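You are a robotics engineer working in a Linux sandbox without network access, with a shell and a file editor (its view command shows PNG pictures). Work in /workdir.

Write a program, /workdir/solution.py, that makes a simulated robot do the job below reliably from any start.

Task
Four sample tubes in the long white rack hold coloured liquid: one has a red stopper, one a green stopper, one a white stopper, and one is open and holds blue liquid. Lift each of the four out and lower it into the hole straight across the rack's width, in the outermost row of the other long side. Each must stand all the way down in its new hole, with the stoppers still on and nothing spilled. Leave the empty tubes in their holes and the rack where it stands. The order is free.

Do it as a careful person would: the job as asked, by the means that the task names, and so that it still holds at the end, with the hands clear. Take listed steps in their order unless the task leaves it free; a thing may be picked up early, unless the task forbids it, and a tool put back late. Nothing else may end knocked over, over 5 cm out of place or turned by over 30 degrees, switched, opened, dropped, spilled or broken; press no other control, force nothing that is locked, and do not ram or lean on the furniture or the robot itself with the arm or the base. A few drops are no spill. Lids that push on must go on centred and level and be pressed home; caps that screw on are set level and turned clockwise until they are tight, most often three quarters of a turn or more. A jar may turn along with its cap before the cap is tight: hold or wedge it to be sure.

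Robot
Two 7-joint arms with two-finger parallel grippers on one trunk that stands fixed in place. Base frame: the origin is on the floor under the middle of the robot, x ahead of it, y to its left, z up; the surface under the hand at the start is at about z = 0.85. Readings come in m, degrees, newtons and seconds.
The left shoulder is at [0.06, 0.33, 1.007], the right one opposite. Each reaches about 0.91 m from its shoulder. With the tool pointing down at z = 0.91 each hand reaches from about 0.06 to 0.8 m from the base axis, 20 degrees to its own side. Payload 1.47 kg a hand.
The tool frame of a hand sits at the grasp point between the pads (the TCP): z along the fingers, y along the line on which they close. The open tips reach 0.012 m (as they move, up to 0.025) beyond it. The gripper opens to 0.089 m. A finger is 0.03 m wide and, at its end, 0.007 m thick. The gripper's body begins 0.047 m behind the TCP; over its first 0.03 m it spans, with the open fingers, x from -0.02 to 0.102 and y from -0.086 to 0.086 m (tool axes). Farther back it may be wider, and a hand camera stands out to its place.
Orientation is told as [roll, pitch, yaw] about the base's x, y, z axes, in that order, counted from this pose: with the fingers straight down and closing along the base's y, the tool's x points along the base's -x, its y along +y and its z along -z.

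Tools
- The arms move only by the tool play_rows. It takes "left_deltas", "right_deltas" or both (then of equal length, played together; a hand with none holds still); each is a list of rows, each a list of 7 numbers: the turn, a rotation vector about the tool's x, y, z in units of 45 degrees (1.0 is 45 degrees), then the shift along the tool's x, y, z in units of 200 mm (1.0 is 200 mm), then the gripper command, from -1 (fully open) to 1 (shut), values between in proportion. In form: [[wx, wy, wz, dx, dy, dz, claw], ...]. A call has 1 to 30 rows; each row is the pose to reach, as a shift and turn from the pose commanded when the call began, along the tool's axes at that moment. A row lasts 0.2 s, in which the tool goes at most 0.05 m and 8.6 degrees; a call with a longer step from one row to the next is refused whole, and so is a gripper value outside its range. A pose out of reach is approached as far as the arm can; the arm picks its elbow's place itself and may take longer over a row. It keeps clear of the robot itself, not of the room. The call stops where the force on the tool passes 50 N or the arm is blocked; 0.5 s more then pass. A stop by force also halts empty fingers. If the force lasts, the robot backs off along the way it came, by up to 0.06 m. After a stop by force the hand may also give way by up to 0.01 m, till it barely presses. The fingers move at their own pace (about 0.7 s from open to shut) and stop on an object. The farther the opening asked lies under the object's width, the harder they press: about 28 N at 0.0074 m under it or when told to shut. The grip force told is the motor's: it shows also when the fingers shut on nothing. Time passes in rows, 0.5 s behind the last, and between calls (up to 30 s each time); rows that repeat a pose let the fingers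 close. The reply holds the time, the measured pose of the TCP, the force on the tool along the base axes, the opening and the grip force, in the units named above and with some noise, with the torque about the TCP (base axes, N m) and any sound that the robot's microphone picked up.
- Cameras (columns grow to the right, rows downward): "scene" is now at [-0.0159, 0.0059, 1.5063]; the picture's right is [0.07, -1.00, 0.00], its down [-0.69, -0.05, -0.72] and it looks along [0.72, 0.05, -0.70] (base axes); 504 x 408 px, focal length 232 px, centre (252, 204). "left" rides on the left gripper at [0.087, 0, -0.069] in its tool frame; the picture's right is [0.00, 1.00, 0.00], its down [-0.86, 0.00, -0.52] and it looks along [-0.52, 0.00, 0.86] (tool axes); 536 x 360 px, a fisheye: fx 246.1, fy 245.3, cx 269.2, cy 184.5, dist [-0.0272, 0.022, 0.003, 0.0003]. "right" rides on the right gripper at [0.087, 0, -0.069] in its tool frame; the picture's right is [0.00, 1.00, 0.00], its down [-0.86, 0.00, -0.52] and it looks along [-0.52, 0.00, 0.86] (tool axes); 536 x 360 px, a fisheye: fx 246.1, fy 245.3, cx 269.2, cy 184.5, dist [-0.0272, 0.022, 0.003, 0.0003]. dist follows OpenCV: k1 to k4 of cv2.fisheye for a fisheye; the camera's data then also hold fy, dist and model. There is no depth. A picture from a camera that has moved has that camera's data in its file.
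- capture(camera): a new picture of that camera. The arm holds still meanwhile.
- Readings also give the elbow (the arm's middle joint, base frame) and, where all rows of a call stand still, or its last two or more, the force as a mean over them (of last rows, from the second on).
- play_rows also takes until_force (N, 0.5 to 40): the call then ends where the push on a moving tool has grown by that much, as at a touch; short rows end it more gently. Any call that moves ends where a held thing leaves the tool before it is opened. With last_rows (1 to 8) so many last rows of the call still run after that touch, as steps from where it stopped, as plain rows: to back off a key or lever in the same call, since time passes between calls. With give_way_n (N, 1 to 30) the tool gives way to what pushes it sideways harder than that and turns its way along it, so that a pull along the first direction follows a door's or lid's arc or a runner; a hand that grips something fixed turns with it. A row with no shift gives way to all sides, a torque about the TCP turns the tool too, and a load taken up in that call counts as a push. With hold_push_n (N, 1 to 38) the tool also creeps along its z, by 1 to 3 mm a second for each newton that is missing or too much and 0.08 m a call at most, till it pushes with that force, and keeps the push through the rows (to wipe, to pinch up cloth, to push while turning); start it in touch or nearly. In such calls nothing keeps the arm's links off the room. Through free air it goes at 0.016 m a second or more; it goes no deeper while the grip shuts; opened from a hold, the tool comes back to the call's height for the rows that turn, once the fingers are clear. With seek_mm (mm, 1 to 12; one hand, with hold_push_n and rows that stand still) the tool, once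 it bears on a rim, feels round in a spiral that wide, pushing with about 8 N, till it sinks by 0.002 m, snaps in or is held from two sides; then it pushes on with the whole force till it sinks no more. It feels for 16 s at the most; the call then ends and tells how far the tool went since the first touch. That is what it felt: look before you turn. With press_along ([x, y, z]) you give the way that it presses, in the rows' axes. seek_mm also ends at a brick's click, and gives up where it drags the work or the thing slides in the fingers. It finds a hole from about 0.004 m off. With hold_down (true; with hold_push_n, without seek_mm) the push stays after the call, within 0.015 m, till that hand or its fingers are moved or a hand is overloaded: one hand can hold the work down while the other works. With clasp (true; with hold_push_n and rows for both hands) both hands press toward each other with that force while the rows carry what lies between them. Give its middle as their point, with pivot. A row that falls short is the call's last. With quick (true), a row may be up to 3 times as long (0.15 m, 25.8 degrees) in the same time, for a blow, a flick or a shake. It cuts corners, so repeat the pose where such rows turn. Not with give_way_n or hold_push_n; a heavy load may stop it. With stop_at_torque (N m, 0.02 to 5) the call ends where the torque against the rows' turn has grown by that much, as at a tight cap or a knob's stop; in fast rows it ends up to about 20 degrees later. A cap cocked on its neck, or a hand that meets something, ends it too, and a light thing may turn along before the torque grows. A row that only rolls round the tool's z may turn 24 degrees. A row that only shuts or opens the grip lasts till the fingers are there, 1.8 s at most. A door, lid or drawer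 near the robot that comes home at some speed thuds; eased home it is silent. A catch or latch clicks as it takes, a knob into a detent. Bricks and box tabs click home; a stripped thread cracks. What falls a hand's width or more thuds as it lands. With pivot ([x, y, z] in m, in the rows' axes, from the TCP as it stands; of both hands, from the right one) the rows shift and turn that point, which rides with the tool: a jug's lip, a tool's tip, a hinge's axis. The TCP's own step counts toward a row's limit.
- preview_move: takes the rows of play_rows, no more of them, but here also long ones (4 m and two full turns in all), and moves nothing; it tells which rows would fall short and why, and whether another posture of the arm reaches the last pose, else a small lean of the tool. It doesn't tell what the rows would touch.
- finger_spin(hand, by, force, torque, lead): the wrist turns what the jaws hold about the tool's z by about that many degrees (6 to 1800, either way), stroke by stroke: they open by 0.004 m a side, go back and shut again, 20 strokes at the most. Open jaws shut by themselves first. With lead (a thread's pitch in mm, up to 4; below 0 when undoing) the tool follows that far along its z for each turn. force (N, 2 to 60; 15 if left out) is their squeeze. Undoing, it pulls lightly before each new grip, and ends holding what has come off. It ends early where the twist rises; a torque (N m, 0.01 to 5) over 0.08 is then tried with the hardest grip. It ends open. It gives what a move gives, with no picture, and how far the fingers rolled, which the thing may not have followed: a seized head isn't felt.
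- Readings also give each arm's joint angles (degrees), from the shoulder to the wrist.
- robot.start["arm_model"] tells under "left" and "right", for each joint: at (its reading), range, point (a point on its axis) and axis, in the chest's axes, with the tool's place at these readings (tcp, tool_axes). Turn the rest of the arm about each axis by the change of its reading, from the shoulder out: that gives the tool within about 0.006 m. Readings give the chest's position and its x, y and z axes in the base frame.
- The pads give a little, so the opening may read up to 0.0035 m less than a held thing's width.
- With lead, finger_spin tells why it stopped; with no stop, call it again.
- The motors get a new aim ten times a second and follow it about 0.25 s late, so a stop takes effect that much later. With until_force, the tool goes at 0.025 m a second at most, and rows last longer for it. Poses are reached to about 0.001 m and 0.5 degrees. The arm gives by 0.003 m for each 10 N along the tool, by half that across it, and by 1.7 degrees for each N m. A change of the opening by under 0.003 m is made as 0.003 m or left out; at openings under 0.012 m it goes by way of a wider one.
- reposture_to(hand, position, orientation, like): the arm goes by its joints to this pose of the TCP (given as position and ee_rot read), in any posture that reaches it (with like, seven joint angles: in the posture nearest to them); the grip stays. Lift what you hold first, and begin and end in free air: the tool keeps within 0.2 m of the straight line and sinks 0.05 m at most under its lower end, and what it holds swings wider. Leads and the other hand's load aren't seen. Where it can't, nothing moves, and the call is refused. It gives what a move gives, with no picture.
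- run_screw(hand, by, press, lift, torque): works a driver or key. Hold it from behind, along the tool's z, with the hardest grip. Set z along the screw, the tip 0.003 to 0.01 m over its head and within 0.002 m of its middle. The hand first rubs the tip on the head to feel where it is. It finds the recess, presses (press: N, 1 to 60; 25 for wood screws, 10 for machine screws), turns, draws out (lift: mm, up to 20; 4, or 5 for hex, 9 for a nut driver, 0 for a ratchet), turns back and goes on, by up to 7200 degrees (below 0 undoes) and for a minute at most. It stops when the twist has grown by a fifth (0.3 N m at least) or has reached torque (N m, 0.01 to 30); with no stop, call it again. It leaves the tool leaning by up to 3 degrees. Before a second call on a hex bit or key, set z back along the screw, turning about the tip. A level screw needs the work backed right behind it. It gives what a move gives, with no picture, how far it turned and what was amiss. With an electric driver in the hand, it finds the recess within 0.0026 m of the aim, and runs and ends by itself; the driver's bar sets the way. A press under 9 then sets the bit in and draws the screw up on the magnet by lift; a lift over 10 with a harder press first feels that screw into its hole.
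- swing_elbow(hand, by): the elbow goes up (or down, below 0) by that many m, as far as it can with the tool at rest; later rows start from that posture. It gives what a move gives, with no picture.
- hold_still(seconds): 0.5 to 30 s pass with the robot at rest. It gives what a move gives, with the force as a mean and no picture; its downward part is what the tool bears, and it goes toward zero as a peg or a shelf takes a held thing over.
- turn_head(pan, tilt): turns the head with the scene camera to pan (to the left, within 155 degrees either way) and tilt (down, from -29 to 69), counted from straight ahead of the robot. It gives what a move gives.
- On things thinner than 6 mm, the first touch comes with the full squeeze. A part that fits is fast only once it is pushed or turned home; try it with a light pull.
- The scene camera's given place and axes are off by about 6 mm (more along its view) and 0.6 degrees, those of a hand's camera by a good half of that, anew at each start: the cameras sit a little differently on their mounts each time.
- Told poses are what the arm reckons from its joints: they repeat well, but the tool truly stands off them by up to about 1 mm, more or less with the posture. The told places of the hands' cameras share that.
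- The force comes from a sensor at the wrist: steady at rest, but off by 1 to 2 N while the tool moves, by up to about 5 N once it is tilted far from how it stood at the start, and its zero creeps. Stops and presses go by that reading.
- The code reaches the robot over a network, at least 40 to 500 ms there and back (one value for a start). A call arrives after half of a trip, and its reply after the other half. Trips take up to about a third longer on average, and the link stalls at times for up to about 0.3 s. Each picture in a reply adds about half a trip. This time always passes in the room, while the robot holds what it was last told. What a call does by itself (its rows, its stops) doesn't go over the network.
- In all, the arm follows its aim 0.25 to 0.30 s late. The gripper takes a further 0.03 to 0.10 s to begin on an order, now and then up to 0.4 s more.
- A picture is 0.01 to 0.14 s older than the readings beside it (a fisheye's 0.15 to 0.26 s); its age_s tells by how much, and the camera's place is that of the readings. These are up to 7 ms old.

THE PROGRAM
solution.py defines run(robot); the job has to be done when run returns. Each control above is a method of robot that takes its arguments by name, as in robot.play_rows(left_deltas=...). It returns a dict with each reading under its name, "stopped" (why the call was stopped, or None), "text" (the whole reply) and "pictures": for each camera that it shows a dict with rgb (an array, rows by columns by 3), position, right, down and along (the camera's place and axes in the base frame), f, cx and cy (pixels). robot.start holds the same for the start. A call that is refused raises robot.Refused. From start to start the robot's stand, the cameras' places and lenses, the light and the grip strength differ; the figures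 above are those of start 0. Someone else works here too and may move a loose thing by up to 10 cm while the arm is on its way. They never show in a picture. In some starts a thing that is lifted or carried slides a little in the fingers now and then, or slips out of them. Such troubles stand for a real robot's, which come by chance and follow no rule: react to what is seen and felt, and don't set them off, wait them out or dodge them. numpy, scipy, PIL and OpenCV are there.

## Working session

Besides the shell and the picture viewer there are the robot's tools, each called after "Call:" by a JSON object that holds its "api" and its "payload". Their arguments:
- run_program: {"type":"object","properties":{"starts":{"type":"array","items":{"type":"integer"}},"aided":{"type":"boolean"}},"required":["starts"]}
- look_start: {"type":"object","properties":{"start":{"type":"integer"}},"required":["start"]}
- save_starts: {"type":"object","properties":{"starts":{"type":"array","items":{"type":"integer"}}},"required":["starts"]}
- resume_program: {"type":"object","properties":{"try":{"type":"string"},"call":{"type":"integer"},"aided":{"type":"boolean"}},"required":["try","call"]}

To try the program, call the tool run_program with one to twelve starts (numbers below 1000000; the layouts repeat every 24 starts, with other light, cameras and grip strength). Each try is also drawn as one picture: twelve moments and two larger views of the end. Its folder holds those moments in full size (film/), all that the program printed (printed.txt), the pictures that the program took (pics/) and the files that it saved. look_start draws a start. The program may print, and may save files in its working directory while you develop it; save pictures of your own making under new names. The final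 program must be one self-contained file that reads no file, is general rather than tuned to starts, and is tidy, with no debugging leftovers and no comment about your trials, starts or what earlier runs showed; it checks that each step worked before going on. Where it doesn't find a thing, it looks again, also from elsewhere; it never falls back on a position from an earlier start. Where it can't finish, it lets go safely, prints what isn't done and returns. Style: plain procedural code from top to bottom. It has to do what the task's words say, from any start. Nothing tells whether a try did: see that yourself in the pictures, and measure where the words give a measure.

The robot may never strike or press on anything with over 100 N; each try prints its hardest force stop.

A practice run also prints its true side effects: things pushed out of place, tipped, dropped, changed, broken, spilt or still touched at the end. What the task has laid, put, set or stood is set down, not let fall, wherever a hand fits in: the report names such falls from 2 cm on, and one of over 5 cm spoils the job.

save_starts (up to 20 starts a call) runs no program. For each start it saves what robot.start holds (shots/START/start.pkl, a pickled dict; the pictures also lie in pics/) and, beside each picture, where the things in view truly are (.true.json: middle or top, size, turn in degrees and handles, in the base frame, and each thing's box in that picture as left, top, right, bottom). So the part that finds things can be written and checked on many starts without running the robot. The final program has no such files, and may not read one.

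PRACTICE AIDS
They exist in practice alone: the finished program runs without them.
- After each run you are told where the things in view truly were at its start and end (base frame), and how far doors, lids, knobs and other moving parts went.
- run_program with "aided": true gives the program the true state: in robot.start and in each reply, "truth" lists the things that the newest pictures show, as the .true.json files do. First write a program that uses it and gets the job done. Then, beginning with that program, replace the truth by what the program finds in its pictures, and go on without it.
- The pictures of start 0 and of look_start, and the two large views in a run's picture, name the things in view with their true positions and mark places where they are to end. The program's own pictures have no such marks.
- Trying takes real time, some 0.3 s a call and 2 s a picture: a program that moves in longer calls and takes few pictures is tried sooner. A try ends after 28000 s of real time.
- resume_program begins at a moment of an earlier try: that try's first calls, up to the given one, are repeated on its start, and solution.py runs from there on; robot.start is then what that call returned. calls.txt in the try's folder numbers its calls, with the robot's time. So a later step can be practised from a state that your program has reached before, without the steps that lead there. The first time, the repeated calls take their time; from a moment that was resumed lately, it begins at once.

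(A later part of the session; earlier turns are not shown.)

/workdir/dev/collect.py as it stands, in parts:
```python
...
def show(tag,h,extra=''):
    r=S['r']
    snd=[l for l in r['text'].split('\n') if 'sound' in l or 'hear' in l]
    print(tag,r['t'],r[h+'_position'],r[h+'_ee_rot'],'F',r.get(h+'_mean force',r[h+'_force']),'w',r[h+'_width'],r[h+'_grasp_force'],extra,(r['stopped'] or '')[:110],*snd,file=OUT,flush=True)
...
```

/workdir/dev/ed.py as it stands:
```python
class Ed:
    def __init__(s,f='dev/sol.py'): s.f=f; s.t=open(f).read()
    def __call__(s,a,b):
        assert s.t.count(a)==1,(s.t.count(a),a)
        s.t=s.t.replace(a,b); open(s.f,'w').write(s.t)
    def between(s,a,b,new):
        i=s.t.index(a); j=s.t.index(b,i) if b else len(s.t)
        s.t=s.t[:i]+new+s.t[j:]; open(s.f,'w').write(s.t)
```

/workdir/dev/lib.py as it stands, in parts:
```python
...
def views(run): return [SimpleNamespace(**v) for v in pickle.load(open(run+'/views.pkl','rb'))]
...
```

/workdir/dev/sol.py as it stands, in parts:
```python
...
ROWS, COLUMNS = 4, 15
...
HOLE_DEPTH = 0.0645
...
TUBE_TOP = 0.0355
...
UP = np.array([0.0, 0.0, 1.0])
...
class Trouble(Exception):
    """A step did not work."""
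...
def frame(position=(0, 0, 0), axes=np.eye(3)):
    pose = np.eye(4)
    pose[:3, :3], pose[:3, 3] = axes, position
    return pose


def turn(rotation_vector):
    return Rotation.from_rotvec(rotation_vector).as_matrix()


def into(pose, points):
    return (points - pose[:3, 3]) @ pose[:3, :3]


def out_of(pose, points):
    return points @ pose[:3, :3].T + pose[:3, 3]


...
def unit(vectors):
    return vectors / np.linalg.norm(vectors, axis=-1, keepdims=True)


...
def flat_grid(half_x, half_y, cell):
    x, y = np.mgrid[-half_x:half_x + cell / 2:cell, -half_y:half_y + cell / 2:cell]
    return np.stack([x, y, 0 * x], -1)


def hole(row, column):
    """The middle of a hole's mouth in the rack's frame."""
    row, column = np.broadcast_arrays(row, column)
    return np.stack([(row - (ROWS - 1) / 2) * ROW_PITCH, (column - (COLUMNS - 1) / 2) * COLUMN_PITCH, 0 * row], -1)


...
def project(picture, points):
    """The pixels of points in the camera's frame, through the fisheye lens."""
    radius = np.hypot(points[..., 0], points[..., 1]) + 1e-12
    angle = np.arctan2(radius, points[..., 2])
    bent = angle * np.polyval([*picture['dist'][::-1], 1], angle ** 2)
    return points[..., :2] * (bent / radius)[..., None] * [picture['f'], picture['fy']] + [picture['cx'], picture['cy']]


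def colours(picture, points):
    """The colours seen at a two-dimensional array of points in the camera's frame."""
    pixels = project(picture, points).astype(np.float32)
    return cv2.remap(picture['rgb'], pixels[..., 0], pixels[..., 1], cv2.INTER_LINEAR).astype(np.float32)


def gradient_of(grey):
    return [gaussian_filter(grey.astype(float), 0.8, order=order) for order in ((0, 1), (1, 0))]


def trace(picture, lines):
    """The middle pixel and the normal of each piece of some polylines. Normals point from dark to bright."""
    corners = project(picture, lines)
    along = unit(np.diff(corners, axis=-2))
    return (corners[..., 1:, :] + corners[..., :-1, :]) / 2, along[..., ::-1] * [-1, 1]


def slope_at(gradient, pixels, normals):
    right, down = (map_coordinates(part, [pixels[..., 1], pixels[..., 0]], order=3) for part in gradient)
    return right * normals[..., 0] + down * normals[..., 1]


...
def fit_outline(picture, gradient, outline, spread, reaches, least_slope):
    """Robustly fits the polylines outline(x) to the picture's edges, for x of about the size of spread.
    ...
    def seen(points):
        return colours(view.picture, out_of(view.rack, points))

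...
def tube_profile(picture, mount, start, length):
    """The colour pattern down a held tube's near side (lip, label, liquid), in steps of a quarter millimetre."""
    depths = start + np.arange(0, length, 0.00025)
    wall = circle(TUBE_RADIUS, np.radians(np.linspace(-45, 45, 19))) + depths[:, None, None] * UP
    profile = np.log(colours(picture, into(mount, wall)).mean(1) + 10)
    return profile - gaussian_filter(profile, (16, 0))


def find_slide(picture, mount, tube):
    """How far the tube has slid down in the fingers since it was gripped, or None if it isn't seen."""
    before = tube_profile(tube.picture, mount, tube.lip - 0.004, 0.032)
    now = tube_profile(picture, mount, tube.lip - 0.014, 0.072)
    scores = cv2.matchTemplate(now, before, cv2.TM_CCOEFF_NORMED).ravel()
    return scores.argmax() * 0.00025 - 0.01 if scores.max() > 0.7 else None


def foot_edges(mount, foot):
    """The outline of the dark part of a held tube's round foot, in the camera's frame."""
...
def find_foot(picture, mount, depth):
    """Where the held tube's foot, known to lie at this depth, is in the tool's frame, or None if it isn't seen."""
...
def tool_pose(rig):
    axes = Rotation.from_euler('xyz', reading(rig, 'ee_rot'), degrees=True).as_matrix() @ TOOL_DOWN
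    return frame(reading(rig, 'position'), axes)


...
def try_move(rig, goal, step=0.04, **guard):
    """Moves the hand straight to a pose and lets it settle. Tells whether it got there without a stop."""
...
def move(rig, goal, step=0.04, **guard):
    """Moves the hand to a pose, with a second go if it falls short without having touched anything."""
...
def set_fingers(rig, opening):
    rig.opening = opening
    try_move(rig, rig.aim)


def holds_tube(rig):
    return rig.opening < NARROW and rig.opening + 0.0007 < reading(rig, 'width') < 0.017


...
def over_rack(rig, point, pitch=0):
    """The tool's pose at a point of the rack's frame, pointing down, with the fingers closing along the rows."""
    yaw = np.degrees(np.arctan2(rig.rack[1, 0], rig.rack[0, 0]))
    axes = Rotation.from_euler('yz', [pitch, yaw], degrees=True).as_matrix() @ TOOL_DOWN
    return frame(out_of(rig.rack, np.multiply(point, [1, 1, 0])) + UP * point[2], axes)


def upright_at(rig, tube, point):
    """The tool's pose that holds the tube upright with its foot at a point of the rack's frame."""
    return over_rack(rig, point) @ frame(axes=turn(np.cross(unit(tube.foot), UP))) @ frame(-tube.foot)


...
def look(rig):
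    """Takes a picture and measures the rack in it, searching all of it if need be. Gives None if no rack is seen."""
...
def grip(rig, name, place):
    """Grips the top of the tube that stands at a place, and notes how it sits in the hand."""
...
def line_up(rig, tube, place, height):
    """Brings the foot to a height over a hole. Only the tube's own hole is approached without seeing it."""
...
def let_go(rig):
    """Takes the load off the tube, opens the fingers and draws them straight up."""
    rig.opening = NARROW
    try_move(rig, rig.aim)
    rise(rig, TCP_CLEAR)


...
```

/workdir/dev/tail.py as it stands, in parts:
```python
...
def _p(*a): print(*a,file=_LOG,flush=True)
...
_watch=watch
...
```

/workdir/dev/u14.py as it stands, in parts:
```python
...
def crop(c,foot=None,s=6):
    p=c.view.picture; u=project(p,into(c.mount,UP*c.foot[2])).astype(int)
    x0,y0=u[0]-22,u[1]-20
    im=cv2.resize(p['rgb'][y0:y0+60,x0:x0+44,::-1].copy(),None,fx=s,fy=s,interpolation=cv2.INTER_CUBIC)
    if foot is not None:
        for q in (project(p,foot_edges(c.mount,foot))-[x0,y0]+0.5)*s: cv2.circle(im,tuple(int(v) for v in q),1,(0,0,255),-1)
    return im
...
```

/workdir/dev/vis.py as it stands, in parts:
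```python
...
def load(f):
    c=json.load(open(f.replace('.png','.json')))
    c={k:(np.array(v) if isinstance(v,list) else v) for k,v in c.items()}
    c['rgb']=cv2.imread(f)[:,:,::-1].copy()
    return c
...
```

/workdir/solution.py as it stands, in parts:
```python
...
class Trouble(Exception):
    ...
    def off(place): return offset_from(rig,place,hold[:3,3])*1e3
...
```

View /workdir/dev/a29.png

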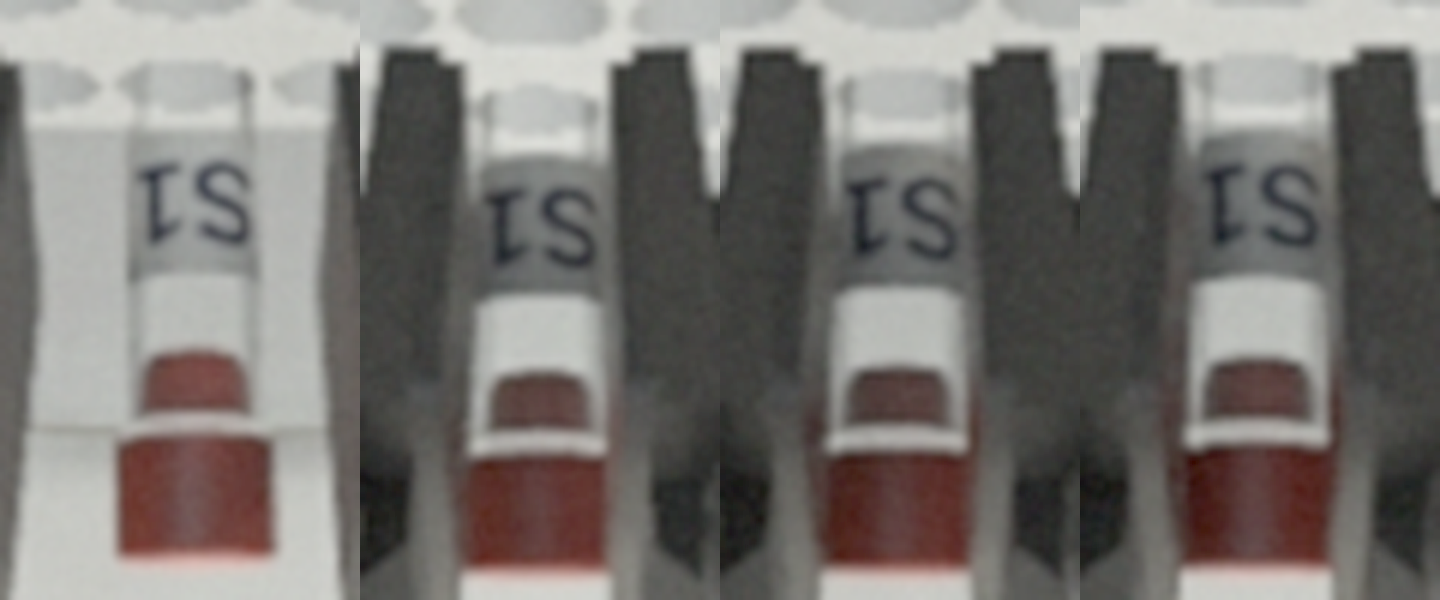

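```bash
cd /workdir; cat > dev/e30.py <<'E'
import sys; sys.path.insert(0,'dev')
from ed import Ed
e=Ed()
e('''# Openings. Glass is held firmly; a stopper lightly, so that it gives in the fingers before it is levered off.
WIDE, NARROW, LIGHT, FIRM = 0.089, 0.026, 0.012, 0.005
''','''WIDE, NARROW, FIRM = 0.089, 0.026, 0.005
''')
e('''SIDES = {'left': 1, 'right': -1}

WIDE''','''SIDES = {'left': 1, 'right': -1}
WIDE''')
e.between('# Heights over the plate. In the end','# The way down a hole','''# Ways to hold a tube: a point of its axis in the tool's frame, the tool's slant in degrees, the point's height over
# the plate. On the slant, the fingers' corners take the glass and miss the stopper. In the end columns the fingers
# come straight down, to stay above the rack's end wall.
SLANT_HOLD = ((-0.01225, 0, 0.01955), 28, 0.021)
END_HOLD = ((0, 0, 0.015), 0, 0.027)

# Heights over the plate.
TCP_CLEAR, FOOT_CLEAR, FOOT_NEAR = 0.09, 0.066, 0.025

''')
e('''def tube_profile(picture, mount, start, length):''','''def tube_profile(picture, camera, start, length):''')
e('''colours(picture, into(mount, wall))''','''colours(picture, into(camera, wall))''')
e('''def find_slide(picture, mount, tube):''','''def find_slide(picture, tube):''')
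e('''tube_profile(tube.picture, mount,''','''tube_profile(tube.picture, tube.camera,''')
e('''tube_profile(picture, mount, tube.lip''','''tube_profile(picture, tube.camera, tube.lip''')
e('''def foot_edges(mount, foot):''','''def foot_edges(camera, foot):''')
e('''unit(centre - mount[:3, 3])''','''unit(centre - camera[:3, 3])''')
e('''return into(mount, np.concatenate([bend[0]''','''return into(camera, np.concatenate([bend[0]''')
e.between('def find_foot(','# Moving the hand','''def find_foot(picture, tube):
    """Where the held tube's foot, whose depth is known, is in the hold's frame, or None if it isn't seen."""
    gradient = gradient_of(picture['rgb'].min(2))
    guesses = flat_grid(0.025, 0.005, 0.001).reshape(-1, 3) + UP * tube.foot[2]
    outlines = np.array([foot_edges(tube.camera, guess) for guess in guesses])
    guess = guesses[slope_at(gradient, *trace(picture, outlines)).sum(1).argmax()]
    shift, share = fit_outline(picture, gradient, lambda x: foot_edges(tube.camera, guess + [*x, 0]),
                               np.full(2, 0.002), (2.5, 2, 1.5), 5)
    return guess + [*shift, 0] if share > 0.6 else None


''')
e('''    heard = str(rig.readings.get('heard'))
    rig.stopper_off = 'pop' in heard or rig.stopper_off and 'snap' not in heard
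''','''    rig.popped |= 'pop' in str(rig.readings.get('heard'))
''')
e.between('def upright_at(','# Looking','''def upright_at(rig, tube, point):
    """The tool's pose that holds the tube upright with its foot at a point of the rack's frame."""
    foot = frame(tube.foot, turn(np.cross(UP, unit(tube.foot))))
    return over_rack(rig, point) @ np.linalg.inv(tube.hold @ foot)


def offset_from(rig, place, point):
    """Where a point of the tool's frame is, counted from a hole's mouth along the rack's axes."""
    return into(rig.rack, out_of(tool_pose(rig), point)) - hole(*place)


def foot_offset(rig, tube, place):
    return offset_from(rig, place, out_of(tube.hold, tube.foot))


def rise(rig, height, point=np.zeros(3), **guard):
    """Takes the hand straight up until a point of the tool's frame is at least this far over the plate."""
    way = rig.rack[2, 3] + height - out_of(rig.aim, point)[2]
    if way > 0.001:
        move(rig, frame(UP * way) @ rig.aim, 0.01, **guard)


''')
e.between('def grip(','def line_up(','''def grip(rig, place):
    """Grips the tube that stands at a place, and notes how it sits in the hand."""
    point, slant, height = END_HOLD if place[1] in (0, COLUMNS - 1) else SLANT_HOLD
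    hold = frame(point, turn(np.radians([0, slant, 0])))
    rig.opening = NARROW
    for _ in range(4):
        rise(rig, TCP_CLEAR)
        move(rig, over_rack(rig, hole(*place) + UP * TCP_CLEAR) @ np.linalg.inv(hold))
        if not look(rig) or np.hypot(*offset_from(rig, place, hold[:3, 3])[:2]) > 0.003:
            continue
        try_move(rig, over_rack(rig, hole(*place) + UP * height) @ np.linalg.inv(hold), 0.005, until_force=4)
        if look(rig) and all(abs(offset_from(rig, place, hold[:3, 3]) - UP * height) < 0.0012):
            break
    else:
        raise Trouble('the fingers could not be centred on the tube')
    set_fingers(rig, FIRM)
    view = look(rig)
    if not view or not holds_tube(rig):
        raise Trouble('the grip did not take')
    height = offset_from(rig, place, hold[:3, 3])[2]
    return SimpleNamespace(source=place, hold=hold, camera=np.linalg.inv(hold) @ rig.mount, picture=view.picture,
                           lip=height - TUBE_TOP, foot=UP * (height + HOLE_DEPTH))


def check_hold(rig):
    if not holds_tube(rig):
        raise Trouble('the tube has left the fingers')


def lift(rig, tube, height):
    """Draws the held tube straight up until its foot is at least this far over the plate."""
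    rise(rig, height, out_of(tube.hold, tube.foot), until_force=4)
    check_hold(rig)


def against_plate(rig, tube):
    """Whether the camera sees the foot against the white plate. Against anything darker its glass tip doesn't show."""
    eye, foot = into(rig.rack, out_of(tool_pose(rig) @ tube.hold, np.array([tube.camera[:3, 3], tube.foot])))
    behind = eye + (foot - eye) * eye[2] / (eye[2] - foot[2])
    return foot[2] > 0.015 and all(abs(behind[:2]) < hole(ROWS - 1, COLUMNS - 1)[:2] + 0.005)


def watch(rig, tube):
    """Measures the rack and the held tube anew. Tells whether both were seen."""
    check_hold(rig)
    view = look(rig)
    slide = view and find_slide(view.picture, tube)
    if slide is None:
        return False
    tube.foot[2] = tube.lip + TUBE_TOP + HOLE_DEPTH + slide
    foot = find_foot(view.picture, tube) if against_plate(rig, tube) else tube.foot
    if foot is not None:
        tube.foot = foot
    return foot is not None


''')
e('''offset_from(rig, place, tube.foot) - UP * height''','''foot_offset(rig, tube, place) - UP * height''')
e('''offset_from(rig, place, tube.foot)[2] + HOLE''','''foot_offset(rig, tube, place)[2] + HOLE''')
e.between('def press_stopper_on','def let_go','')
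e('''    """Takes the load off the tube, opens the fingers and draws them straight up."""
    rig.opening = NARROW
    try_move(rig, rig.aim)
''','''    """Opens the fingers and draws them straight up."""
    set_fingers(rig, NARROW)
''')
e('grip(rig, name, source)','grip(rig, source)')
e('if rig.stopper_off or not holds_tube(rig):','if not holds_tube(rig):')
e.between('    if rig.stopper_off and holds_tube(rig):','    let_go(rig)\n\n\ndef run','')
e('stopper_off=False','popped=False')
e('''    print(f"Not done: the {', '.join(undone)} tube." if undone else 'All four tubes stand in their new holes.')''',
'''    print(f"Not done: the {', '.join(undone)} tube." if undone else 'All four tubes stand in their new holes.')
    if rig.popped:
        print('Not done: a stopper was heard to come off.')''')
t=Ed('dev/tail.py')
t("offset_from(rig,(0,tube.source[1]),tube.foot)","foot_offset(rig,tube,(0,tube.source[1]))")
t("""    r=_watch(rig,tube); sl=""","""    r=_watch(rig,tube); _V[-1].tube=dict(vars(tube),foot=tube.foot.copy()); sl=""")
E
python3 dev/e30.py; cat dev/sol.py dev/tail.py > solution.py; python3 -m pyflakes dev/sol.py; cat dev/stat.py
```

```text
import sys,re,numpy as np
np.set_printoptions(precision=2,suppress=True,linewidth=200)
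num=lambda s:np.array([float(x) for x in s.split()])
E=[];C=[]
for run in sys.argv[1:]:
    L=open(run+'/log.txt').read().split('\n'); o=[]; grips=set()
    last=None
    for i,l in enumerate(L):
        m=re.match(r'move (\S+) \w+ \[(.*?)\] err \[(.*?)\] \[(.*?)\] F \[(.*?)\] w (\S+) (\S+) (\{.*?\}) (\w+)',l)
        if m:
            p,e=num(m[2]),num(m[3])
            if float(m[6])<0.02: grips.add(round(float(m[7])))
            if m[9]=='False': o.append('%s:z%.0f(%s)'%(m[1],p[2],m[8][15:-1].strip()))
            if '1.5' in m[8]: E.append(e[:2])
    w=[re.search(r'off \[(.*?)\]',l)[1] for l in L if 'watch' in l]
    fl=[num(x)[2] for x in w if num(x)[2]<-55]
    print(run[5:],'grip',sorted(grips),'floor',np.array(fl),' '.join(o))
E=np.array(E); print(E.mean(0),E.std(0))
python3.13: No module named pyflakes
```

Call:
{"api": "run_program", "payload": {"starts": [117,100,2], "aided": true}}

```text
start 117: the program ran to its end; ended at 324 s after 167 calls; force stops 0; side effects: none; picture: runs/030_start117/film.png
truly, at the start (base frame, m): sample tube middle [0.496, -0.107, 0.937], turned -90.0 degrees; white rack front row hole 15 top [0.432, -0.107, 0.887], turned -90.0 degrees; sample tube middle [0.496, -0.061, 0.937], turned -90.0 degrees; white rack front row hole 12 top [0.432, -0.061, 0.887], turned -90.0 degrees; sample tube middle [0.496, -0.015, 0.937], turned -90.0 degrees; white rack front row hole 9 top [0.431, -0.016, 0.887], turned -90.0 degrees; sample tube middle [0.496, 0.031, 0.937], turned -90.0 degrees; white rack front row hole 6 top [0.431, 0.03, 0.887], turned -90.0 degrees; glass test tube middle [0.432, 0.106, 0.937], turned -90.0 degrees; glass test tube middle [0.432, 0.091, 0.937], turned -90.0 degrees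; glass test tube middle [0.432, 0.076, 0.937], turned -90.0 degrees; tube stopper middle [0.496, 0.031, 0.989], turned -90.0 degrees; glass test tube middle [0.453, 0.106, 0.937], turned -90.0 degrees; glass test tube middle [0.475, 0.106, 0.937], turned -90.0 degrees; tube stopper middle [0.496, -0.06, 0.989], turned -90.0 degrees; glass test tube middle [0.497, 0.106, 0.937], turned -90.0 degrees
truly, at the end (base frame, m): sample tube middle [0.431, -0.107, 0.937], turned -70.0 degrees; white rack front row hole 15 top [0.432, -0.107, 0.887], turned -90.0 degrees; sample tube middle [0.431, -0.061, 0.937], turned -100.0 degrees; white rack front row hole 12 top [0.432, -0.061, 0.887], turned -90.0 degrees; sample tube middle [0.431, -0.016, 0.937], turned -105.0 degrees; white rack front row hole 9 top [0.431, -0.016, 0.887], turned -90.0 degrees; sample tube middle [0.431, 0.029, 0.937], turned -100.0 degrees; white rack front row hole 6 top [0.431, 0.03, 0.887], turned -90.0 degrees; blank tube middle [0.472, 0.426, 0.905], turned -90.0 degrees; glass test tube middle [0.473, 0.451, 0.905], turned -90.0 degrees; glass test tube middle [0.499, 0.424, 0.905], turned -90.0 degrees; glass test tube middle [0.473, 0.477, 0.905], turned -90.0 degrees; glass test tube middle [0.499, 0.451, 0.905], turned -90.0 degrees; glass test tube middle [0.497, 0.477, 0.905], turned -90.0 degrees; glass test tube middle [0.499, 0.503, 0.905], turned -90.0 degrees; controller power switch middle [0.487, -0.544, 0.913], turned to -9.0 degrees (shut -9.0, open 9.0)
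truly, parts that move: controller power switch turns from -9 (shut) to 9 (open) degrees: -9 at the start, -9 to -9 on the way, -9 at the end
All four tubes stand in their new holes.

start 100: the program ran to its end; ended at 242 s after 107 calls; force stops 0; side effects: none; picture: runs/030_start100/film.png
truly, at the start (base frame, m): sample tube middle [0.496, -0.157, 0.937], turned -90.0 degrees; white rack front row hole 15 top [0.432, -0.157, 0.887], turned -90.0 degrees; sample tube middle [0.496, -0.111, 0.937], turned -90.0 degrees; white rack front row hole 12 top [0.432, -0.111, 0.887], turned -90.0 degrees; sample tube middle [0.496, -0.065, 0.937], turned -90.0 degrees; white rack front row hole 9 top [0.431, -0.066, 0.887], turned -90.0 degrees; sample tube middle [0.496, -0.019, 0.937], turned -90.0 degrees; white rack front row hole 6 top [0.431, -0.02, 0.887], turned -90.0 degrees; tube stopper middle [0.496, -0.019, 0.989], turned -90.0 degrees; glass test tube middle [0.432, 0.056, 0.937], turned -90.0 degrees; glass test tube middle [0.432, 0.041, 0.937], turned -90.0 degrees; glass test tube middle [0.432, 0.026, 0.937], turned -90.0 degrees; glass test tube middle [0.453, 0.056, 0.937], turned -90.0 degrees; glass test tube middle [0.475, 0.056, 0.937], turned -90.0 degrees; tube stopper middle [0.496, -0.064, 0.989], turned -90.0 degrees; glass test tube middle [0.497, 0.056, 0.937], turned -90.0 degrees
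truly, at the end (base frame, m): sample tube middle [0.431, -0.158, 0.937], turned -89.0 degrees; white rack front row hole 15 top [0.432, -0.157, 0.887], turned -90.0 degrees; sample tube middle [0.431, -0.112, 0.937], turned -90.0 degrees; white rack front row hole 12 top [0.431, -0.111, 0.887], turned -90.0 degrees; sample tube middle [0.431, -0.066, 0.937], turned -90.0 degrees; white rack front row hole 9 top [0.431, -0.066, 0.887], turned -90.0 degrees; sample tube middle [0.431, -0.02, 0.937], turned -90.0 degrees; white rack front row hole 6 top [0.431, -0.02, 0.887], turned -90.0 degrees; blank tube middle [0.472, 0.376, 0.905], turned -90.0 degrees; glass test tube middle [0.473, 0.401, 0.905], turned -90.0 degrees; tube stopper middle [0.43, -0.112, 0.989], turned -90.0 degrees; glass test tube middle [0.473, 0.427, 0.905], turned -90.0 degrees; glass test tube middle [0.499, 0.374, 0.905], turned -90.0 degrees; glass test tube middle [0.499, 0.401, 0.905], turned -90.0 degrees; glass test tube middle [0.497, 0.427, 0.905], turned -90.0 degrees; glass test tube middle [0.499, 0.453, 0.905], turned -90.0 degrees
All four tubes stand in their new holes.

start 2: the program ran to its end; ended at 240 s after 121 calls; force stops 0; side effects: none; picture: runs/030_start2/film.png
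truly, at the start (base frame, m): sample tube middle [0.496, -0.107, 0.937], turned -90.0 degrees; white rack front row hole 15 top [0.432, -0.107, 0.887], turned -90.0 degrees; sample tube middle [0.496, -0.061, 0.937], turned -90.0 degrees; white rack front row hole 12 top [0.432, -0.061, 0.887], turned -90.0 degrees; sample tube middle [0.496, -0.015, 0.937], turned -90.0 degrees; white rack front row hole 9 top [0.431, -0.016, 0.887], turned -90.0 degrees; sample tube middle [0.496, 0.031, 0.937], turned -90.0 degrees; white rack front row hole 6 top [0.431, 0.03, 0.887], turned -90.0 degrees; tube stopper middle [0.496, 0.031, 0.989], turned -90.0 degrees; glass test tube middle [0.432, 0.106, 0.937], turned -90.0 degrees; glass test tube middle [0.432, 0.091, 0.937], turned -90.0 degrees; glass test tube middle [0.432, 0.076, 0.937], turned -90.0 degrees; glass test tube middle [0.453, 0.106, 0.937], turned -90.0 degrees; tube stopper middle [0.496, -0.014, 0.989], turned -90.0 degrees; glass test tube middle [0.475, 0.106, 0.937], turned -90.0 degrees; glass test tube middle [0.497, 0.106, 0.937], turned -90.0 degrees
truly, at the end (base frame, m): sample tube middle [0.431, -0.107, 0.937], turned -88.0 degrees; white rack front row hole 15 top [0.432, -0.107, 0.887], turned -90.0 degrees; sample tube middle [0.431, -0.062, 0.937], turned -90.0 degrees; white rack front row hole 12 top [0.431, -0.061, 0.887], turned -90.0 degrees; sample tube middle [0.431, -0.015, 0.937], turned -90.0 degrees; white rack front row hole 9 top [0.431, -0.016, 0.887], turned -90.0 degrees; sample tube middle [0.431, 0.03, 0.937], turned -90.0 degrees; white rack front row hole 6 top [0.431, 0.03, 0.887], turned -90.0 degrees; blank tube middle [0.472, 0.426, 0.905], turned -90.0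 degrees; glass test tube middle [0.473, 0.451, 0.905], turned -90.0 degrees; glass test tube middle [0.499, 0.424, 0.905], turned -90.0 degrees; glass test tube middle [0.473, 0.477, 0.905], turned -90.0 degrees; glass test tube middle [0.499, 0.451, 0.905], turned -90.0 degrees; glass test tube middle [0.497, 0.477, 0.905], turned -90.0 degrees; glass test tube middle [0.499, 0.503, 0.905], turned -90.0 degrees; controller power switch middle [0.487, -0.544, 0.913], turned to -9.0 degrees (shut -9.0, open 9.0)
truly, parts that move: controller power switch turns from -9 (shut) to 9 (open) degrees: -9 at the start, -9 to -9 on the way, -9 at the end
34.6 watch True slide 0.0 [-9.63  0.05 85.  ]
All four tubes stand in their new holes.
```

```bash
cd /workdir; python3 dev/stat.py runs/030_*; for s in 117 100 2; do echo $s; grep watch runs/030_start$s/log.txt | cut -c10- | head -44; done; awk '$1=="move"{t=$2} t>18 && t<42' runs/030_start2/log.txt | sed -e 's/ J \[.*//' | cut -c1-200
```

```text
030_start100 grip [17, 18, 27, 28] floor [-64.59 -64.61 -64.53 -64.39] 63.0:z985(1.5) 117.6:z985(1.5) 172.1:z985(1.5) 226.9:z995(1.5)
030_start117 grip [17, 18, 19] floor [-64.61 -64.66 -64.57 -64.5 ] 57.5:z984(1.5) 93.9:z1043(1.5) 103.9:z1043(1.5) 113.9:z1044(1.5) 123.8:z1043(1.5) 133.8:z1043(1.5) 143.8:z1043(1.5) 153.0:z1047(1.5) 177.6:z984(1.5) 213.7:z1044(1.5) 223.8:z1044(1.5) 233.8:z1044(1.5) 258.1:z985(1.5) 309.7:z994(1.5)
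030_start2 grip [17, 18, 27, 28, 29] floor [-64.56 -64.58 -64.53 -64.55] 53.1:z1044(1.5) 76.8:z984(1.5) 126.2:z985(1.5) 176.5:z984(1.5) 226.7:z995(1.5)
[-0.06 -0.01] [0.35 0.24]
117
True foot [ 0.    0.   85.67] slide 0.00 off [-0.7  -0.17 66.35]
True foot [ 1.54 -0.24 85.67] slide 0.00 off [-1.26 -0.52 24.83]
True foot [ 1.54 -0.24 85.67] slide 0.00 off [  1.18  -0.17 -64.61]
True foot [ 0.  0. 85.] slide 0.00 off [-0.28 -0.3  65.85]
True foot [ 0.91 -0.41 85.  ] slide 0.00 off [-0.99 -1.16 24.57]
True foot [ 0.91 -0.41 85.  ] slide 0.00 off [ 0.08 -0.34 -4.99]
True foot [ 1.07 -0.35 85.  ] slide 0.00 off [-0.25 -0.66 25.12]
True foot [ 1.07 -0.35 85.  ] slide 0.00 off [-0.06 -0.44 -5.4 ]
True foot [ 1.08 -0.33 85.  ] slide 0.00 off [ 0.16 -0.82 25.18]
True foot [ 1.08 -0.33 85.  ] slide 0.00 off [ 0.53 -0.05 -4.97]
True foot [ 1.99 -0.36 85.  ] slide 0.00 off [-1.28 -0.17 24.8 ]
True foot [ 1.99 -0.36 85.  ] slide 0.00 off [-0.24 -0.13 -5.38]
True foot [ 1.71 -0.42 85.  ] slide 0.00 off [ 1.25 -0.1  25.41]
True foot [ 1.71 -0.42 85.  ] slide 0.00 off [ 0.21  0.79 -4.99]
True foot [ 1.73 -0.51 85.  ] slide 0.00 off [-0.36  0.36 25.25]
True foot [ 1.73 -0.51 85.  ] slide 0.00 off [ 0.47 -0.07 -5.  ]
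True foot [ 2.31 -0.45 85.  ] slide 0.00 off [-0.87  0.59 24.98]
True foot [ 2.31 -0.45 85.  ] slide 0.00 off [ 1.51  0.6  -0.95]
True foot [ 2.33 -0.42 85.  ] slide 0.00 off [ 0.27 -0.14 24.95]
True foot [ 2.33 -0.42 85.  ] slide 0.00 off [ -0.4   -0.68 -64.66]
True foot [ 0.    0.   85.72] slide 0.00 off [ 0.17 -0.47 66.07]
True foot [ 1.6   0.09 85.72] slide 0.00 off [-1.38  0.12 24.75]
True foot [ 1.6   0.09 85.72] slide 0.00 off [-0.11 -0.08 -5.05]
True foot [ 1.47 -0.08 85.72] slide 0.00 off [-0.18 -0.68 24.91]
True foot [ 1.47 -0.08 85.72] slide 0.00 off [ 0.03  0.24 -5.02]
True foot [ 1.52 -0.08 85.72] slide 0.00 off [-0.03 -0.21 25.07]
True foot [ 1.52 -0.08 85.72] slide 0.00 off [ 0.48 -0.07 -5.01]
True foot [ 2.03 -0.05 85.72] slide 0.00 off [-0.08  0.37 24.85]
True foot [ 2.03 -0.05 85.72] slide 0.00 off [ -0.43   0.51 -64.57]
True foot [-0.09 -0.09 91.24] slide 0.00 off [ 0.12  0.02 65.77]
True foot [ 0.09 -0.23 91.24] slide 0.00 off [-0.3  -0.38 25.2 ]
True foot [ 0.09 -0.23 91.24] slide 0.00 off [  0.49  -0.16 -64.5 ]
100
True foot [ 0.    0.   85.27] slide 0.00 off [-0.4   0.64 66.1 ]
True foot [ 1.68  0.06 85.27] slide 0.00 off [-1.9   0.55 25.05]
True foot [ 1.68  0.06 85.27] slide 0.00 off [ -0.48   0.14 -64.59]
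True foot [ 0.    0.   84.86] slide 0.00 off [-0.41  0.32 66.1 ]
True foot [ 1.41  0.01 84.86] slide 0.00 off [-1.59  0.12 25.21]
True foot [ 1.41  0.01 84.86] slide 0.00 off [  0.35  -0.38 -64.61]
True foot [ 0.    0.   84.59] slide 0.00 off [-1.01 -0.62 66.79]
True foot [ 0.68  0.33 84.59] slide 0.00 off [-1.31  0.44 24.63]
True foot [ 0.68  0.33 84.59] slide 0.00 off [ -0.38   0.09 -64.53]
True foot [-0.69  0.13 91.11] slide 0.00 off [ 0.83 -0.14 65.71]
True foot [-0.61  0.08 91.11] slide 0.00 off [-1.28 -0.23 25.19]
True foot [-0.61  0.08 91.11] slide 0.00 off [ -0.37  -0.4  -64.39]
2
True foot [ 0.  0. 85.] slide 0.00 off [-0.71 -0.5  66.68]
True foot [-9.63  0.05 85.  ] slide 0.00 off [ 9.68 -0.16 24.37]
True foot [ 0.98  0.27 85.  ] slide 0.00 off [-10.98  -0.42  26.08]
True foot [ 1.27  0.21 85.  ] slide 0.00 off [-0.9  -0.22 24.82]
True foot [ 1.27  0.21 85.  ] slide 0.00 off [-0.35 -0.68 -4.8 ]
True foot [ 1.3  0.2 85. ] slide 0.00 off [-1.04 -0.7  25.02]
True foot [ 1.3  0.2 85. ] slide 0.00 off [ -0.03  -0.44 -64.56]
True foot [ 0.    0.   85.71] slide 0.00 off [-1.03 -0.18 66.62]
True foot [ 1.41  0.37 85.71] slide 0.00 off [-1.87  0.3  25.35]
True foot [ 1.41  0.37 85.71] slide 0.00 off [  0.47  -0.1  -64.58]
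True foot [ 0.    0.   84.87] slide 0.00 off [-0.74 -0.16 65.81]
True foot [ 0.91  0.14 84.87] slide 0.00 off [-1.08  0.28 24.36]
True foot [ 0.91  0.14 84.87] slide 0.00 off [ -0.27   0.04 -64.53]
True foot [-0.59  0.27 91.47] slide 0.00 off [-0.11 -0.24 66.24]
True foot [-0.59  0.28 91.47] slide 0.00 off [-0.   -0.37 25.14]
True foot [-0.59  0.28 91.47] slide 0.00 off [  0.08   0.22 -64.55]
move 21.3 right [475.6  29.8 984.6] err [-0.36 -0.38 -0.38] [-0.    0.1  -0.11] F [-0.74, -0.06, -0.84] w 0.0256 0.0 {'until_force': 4} True 
   look [463.6   -0.62 952.76] [-0.01 -0.    0.41]
move 23.2 right [475.8  29.8 984.8] err [-0.16 -0.38 -0.18] [-0.    0.1  -0.21] F [-0.74, -0.11, -0.74] w 0.0124 27.8 {} True 
   look [463.58  -0.51 952.77] [0.01 0.02 0.35]
move 29.8 right [ 475.7   30.1 1115.6] err [-0.26 -0.08  0.33] [-0.    0.1  -0.21] F [-0.87, -0.14, -1.09] w 0.0124 28.1 {'until_force': 4} True 
move 32.3 right [ 410.9   29.2 1115.3] err [-0.07 -0.4   0.01] [-0.    0.1  -0.15] F [-0.82, -0.11, -0.99] w 0.0124 28.0 {} True 
   look [463.95  -0.63 952.1 ] [-0.08  0.04  0.24]
   watch True foot [ 0.  0. 85.] slide 0.00 off [-0.71 -0.5  66.68]
move 34.6 right [ 411.4   29.2 1073.4] err [ 0.   -0.39 -0.18] [-0.    0.1  -0.04] F [-0.69, 0.03, -0.96] w 0.0124 27.7 {} True 
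   look [463.69  -0.86 952.47] [-0.05  0.09  0.23]
   watch True foot [-9.63  0.05 85.  ] slide 0.00 off [ 9.68 -0.16 24.37]
move 37.8 right [ 411.6   29.1 1114.9] err [ 0.2  -0.49 -0.07] [-0.    0.1  -0.04] F [-0.71, -0.13, -1.05] w 0.0124 27.8 {'until_force': 4} True 
move 39.1 right [ 411.8   29.3 1118.2] err [-0.75 -0.09  0.48] [ 0.03  0.15 -0.03] F [-0.56, 0.03, -0.86] w 0.0124 27.8 {} True 
move 41.1 right [ 412.4   29.3 1076.4] err [-0.15 -0.09 -0.32] [0.03 0.15 0.07] F [-0.55, 0.07, -0.87] w 0.0124 28.5 {} True 
   look [463.75  -0.13 952.18] [0.03 0.1  0.36]
   watch True foot [ 0.98  0.27 85.  ] slide 0.00 off [-10.98  -0.42  26.08]
```

```bash
cd /workdir; cat > dev/u21.py <<'E'
import pickle,sys,re,glob
sys.path.insert(0,'dev')
import numpy as np
from sol import *
from PIL import Image,ImageDraw
def items(runs):
    for run in runs:
        V=[SimpleNamespace(**v) for v in pickle.load(open(run+'/views.pkl','rb'))]
        for v in V:
            if hasattr(v,'tube'):
                v.tube=SimpleNamespace(**v.tube); v.run=run
                v.H=np.linalg.inv(v.rack)@np.linalg.inv(v.tube.camera)  # hold in rack
                v.h=out_of(v.H,v.tube.foot)[2]
                yield v
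if __name__=='__main__':
    T=[];seen=set()
    for v in items(sys.argv[1:]):
        key=(v.run,v.tube.source)
        if 0.02<v.h<0.03 and key not in seen:
            seen.add(key)
            c=project(v.picture,into(v.tube.camera,np.array([0,0,v.tube.foot[2]-0.012]))).astype(int); S=7
            im=Image.fromarray(v.picture['rgb']).crop((c[0]-18,c[1]-26,c[0]+18,c[1]+26)).resize((36*S,52*S),Image.LANCZOS)
            d=ImageDraw.Draw(im)
            for p in (project(v.picture,foot_edges(v.tube.camera,v.tube.foot))-c+[18.5,26.5])*S: d.ellipse([*(p-1),*(p+1)],fill='magenta')
            T.append(im)
    W=Image.new('RGB',(252*6,364*((len(T)+5)//6)))
    for k,t in enumerate(T): W.paste(t,(k%6*252,k//6*364))
    W.save('dev/a30.png')
E
python3 dev/u21.py runs/030_*
```

```text
(no output)
```

View /workdir/dev/a30.png

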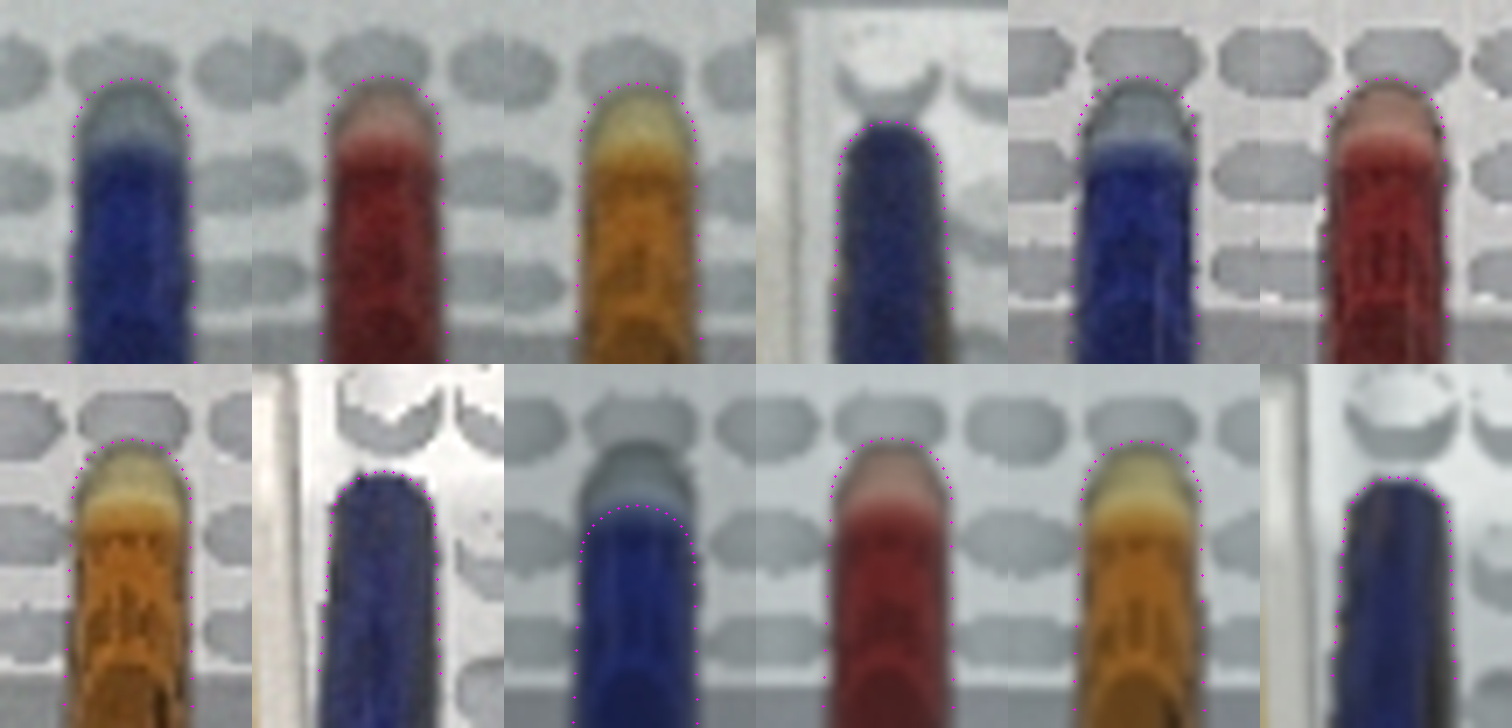

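```bash
cd /workdir; cat > dev/u22.py <<'E'
import sys; sys.path.insert(0,'dev')
from u21 import *
np.set_printoptions(precision=2,suppress=True,linewidth=200)
def scores(v,clip):
    g=v.picture['rgb'].min(2).astype(float)
    plate=np.percentile(colours(v.picture,out_of(v.rack,hole(np.arange(ROWS-1)[:,None]+0.5,np.arange(COLUMNS)))).min(-1),70)
    gr=gradient_of(np.maximum(g,clip*plate))
    G=flat_grid(0.025,0.005,0.001).reshape(-1,3)+UP*v.tube.foot[2]
    O=np.array([foot_edges(v.tube.camera,x) for x in G])
    S=slope_at(gr,*trace(v.picture,O)).sum(1).reshape(51,11).max(1)
    return S
seen=set()
for v in items(sys.argv[1:]):
    key=(v.run,v.tube.source)
    if 0.02<v.h<0.035 and key not in seen:
        seen.add(key); o=[]
        for clip in (0,0.3,0.45,0.6):
            S=scores(v,clip); near=S[22:30].max(); far=np.r_[S[:19],S[33:]].max()
            o.append('%d %.2f'%(S.argmax()-25,near/far))
        print(v.run[-4:],v.tube.source,o)
E
python3 dev/u22.py runs/030_*
```

```text
t100 (3, 9) ['1 1.04', '1 1.07', '1 1.34', '2 1.23']
t100 (3, 6) ['1 1.00', '1 1.03', '1 1.33', '1 1.19']
t100 (3, 3) ['0 1.04', '0 1.07', '0 1.26', '1 1.12']
t100 (3, 0) ['-1 1.50', '-1 1.51', '0 1.72', '0 2.17']
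t117 (3, 9) ['1 1.06', '1 1.13', '1 1.46', '1 1.27']
t117 (3, 6) ['1 1.23', '1 1.30', '1 1.57', '1 1.44']
t117 (3, 3) ['1 1.17', '1 1.22', '1 1.40', '2 1.24']
t117 (3, 0) ['0 1.82', '0 1.85', '0 2.12', '1 1.88']
art2 (3, 9) ['-9 0.99', '1 1.02', '1 1.34', '1 1.26']
art2 (3, 6) ['0 1.00', '1 1.03', '1 1.34', '1 1.32']
art2 (3, 3) ['0 1.03', '0 1.07', '0 1.39', '1 1.23']
art2 (3, 0) ['-1 1.65', '-1 1.68', '0 1.98', '0 1.97']
```

```bash
cd /workdir; cat > dev/e31.py <<'E'
import sys; sys.path.insert(0,'dev')
from ed import Ed
e=Ed()
e('0.09, 0.066, 0.025','0.09, 0.066, 0.029')
e('''def sample_scores(view):''','''def plate_colour(view):
    strips = hole(np.arange(ROWS - 1)[:, None] + 0.5, np.arange(COLUMNS))
    return np.percentile(colours(view.picture, out_of(view.rack, strips)), 70, axis=(0, 1))


def sample_scores(view):''')
e('''    def seen(points):
        return colours(view.picture, out_of(view.rack, points))

    plate = np.percentile(seen(hole(np.arange(ROWS - 1)[:, None] + 0.5, np.arange(COLUMNS))), 70, axis=(0, 1))
''','''    def seen(points):
        return colours(view.picture, out_of(view.rack, points)) / plate_colour(view)

''')
e('STOPPER_TOP) / plate','STOPPER_TOP)')
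e('0.007, 8)])) / plate','0.007, 8)]))')
e('def find_foot(picture, tube):','def find_foot(view, tube):')
e('''    gradient = gradient_of(picture['rgb'].min(2))
''','''    # With the dark tones cut off, the liquid's edge does not outdo that of the paler glass tip.
    gradient = gradient_of(np.maximum((view.picture['rgb'] / plate_colour(view)).min(2), 0.45))
''')
e('trace(picture, outlines)','trace(view.picture, outlines)')
e('''fit_outline(picture, gradient, lambda x: foot_edges(tube.camera, guess + [*x, 0]),
                               np.full(2, 0.002), (2.5, 2, 1.5), 5)''','''fit_outline(view.picture, gradient, lambda x: foot_edges(tube.camera, guess + [*x, 0]),
                               np.full(2, 0.002), (2.5, 2, 1.5), 0.025)''')
e('find_foot(view.picture, tube)','find_foot(view, tube)')
t=Ed('dev/tail.py')
t("_fs=find_samples","""_grip=grip
def grip(rig,place):
    t=_grip(rig,place); t.prior=into(tool_pose(rig)@t.hold,out_of(rig.rack,hole(*place)-UP*HOLE_DEPTH)); _p('   prior',t.prior*1e3); return t
_fs=find_samples""")
E
python3 dev/e31.py; cat dev/sol.py dev/tail.py > solution.py
```

```text
(no output)
```

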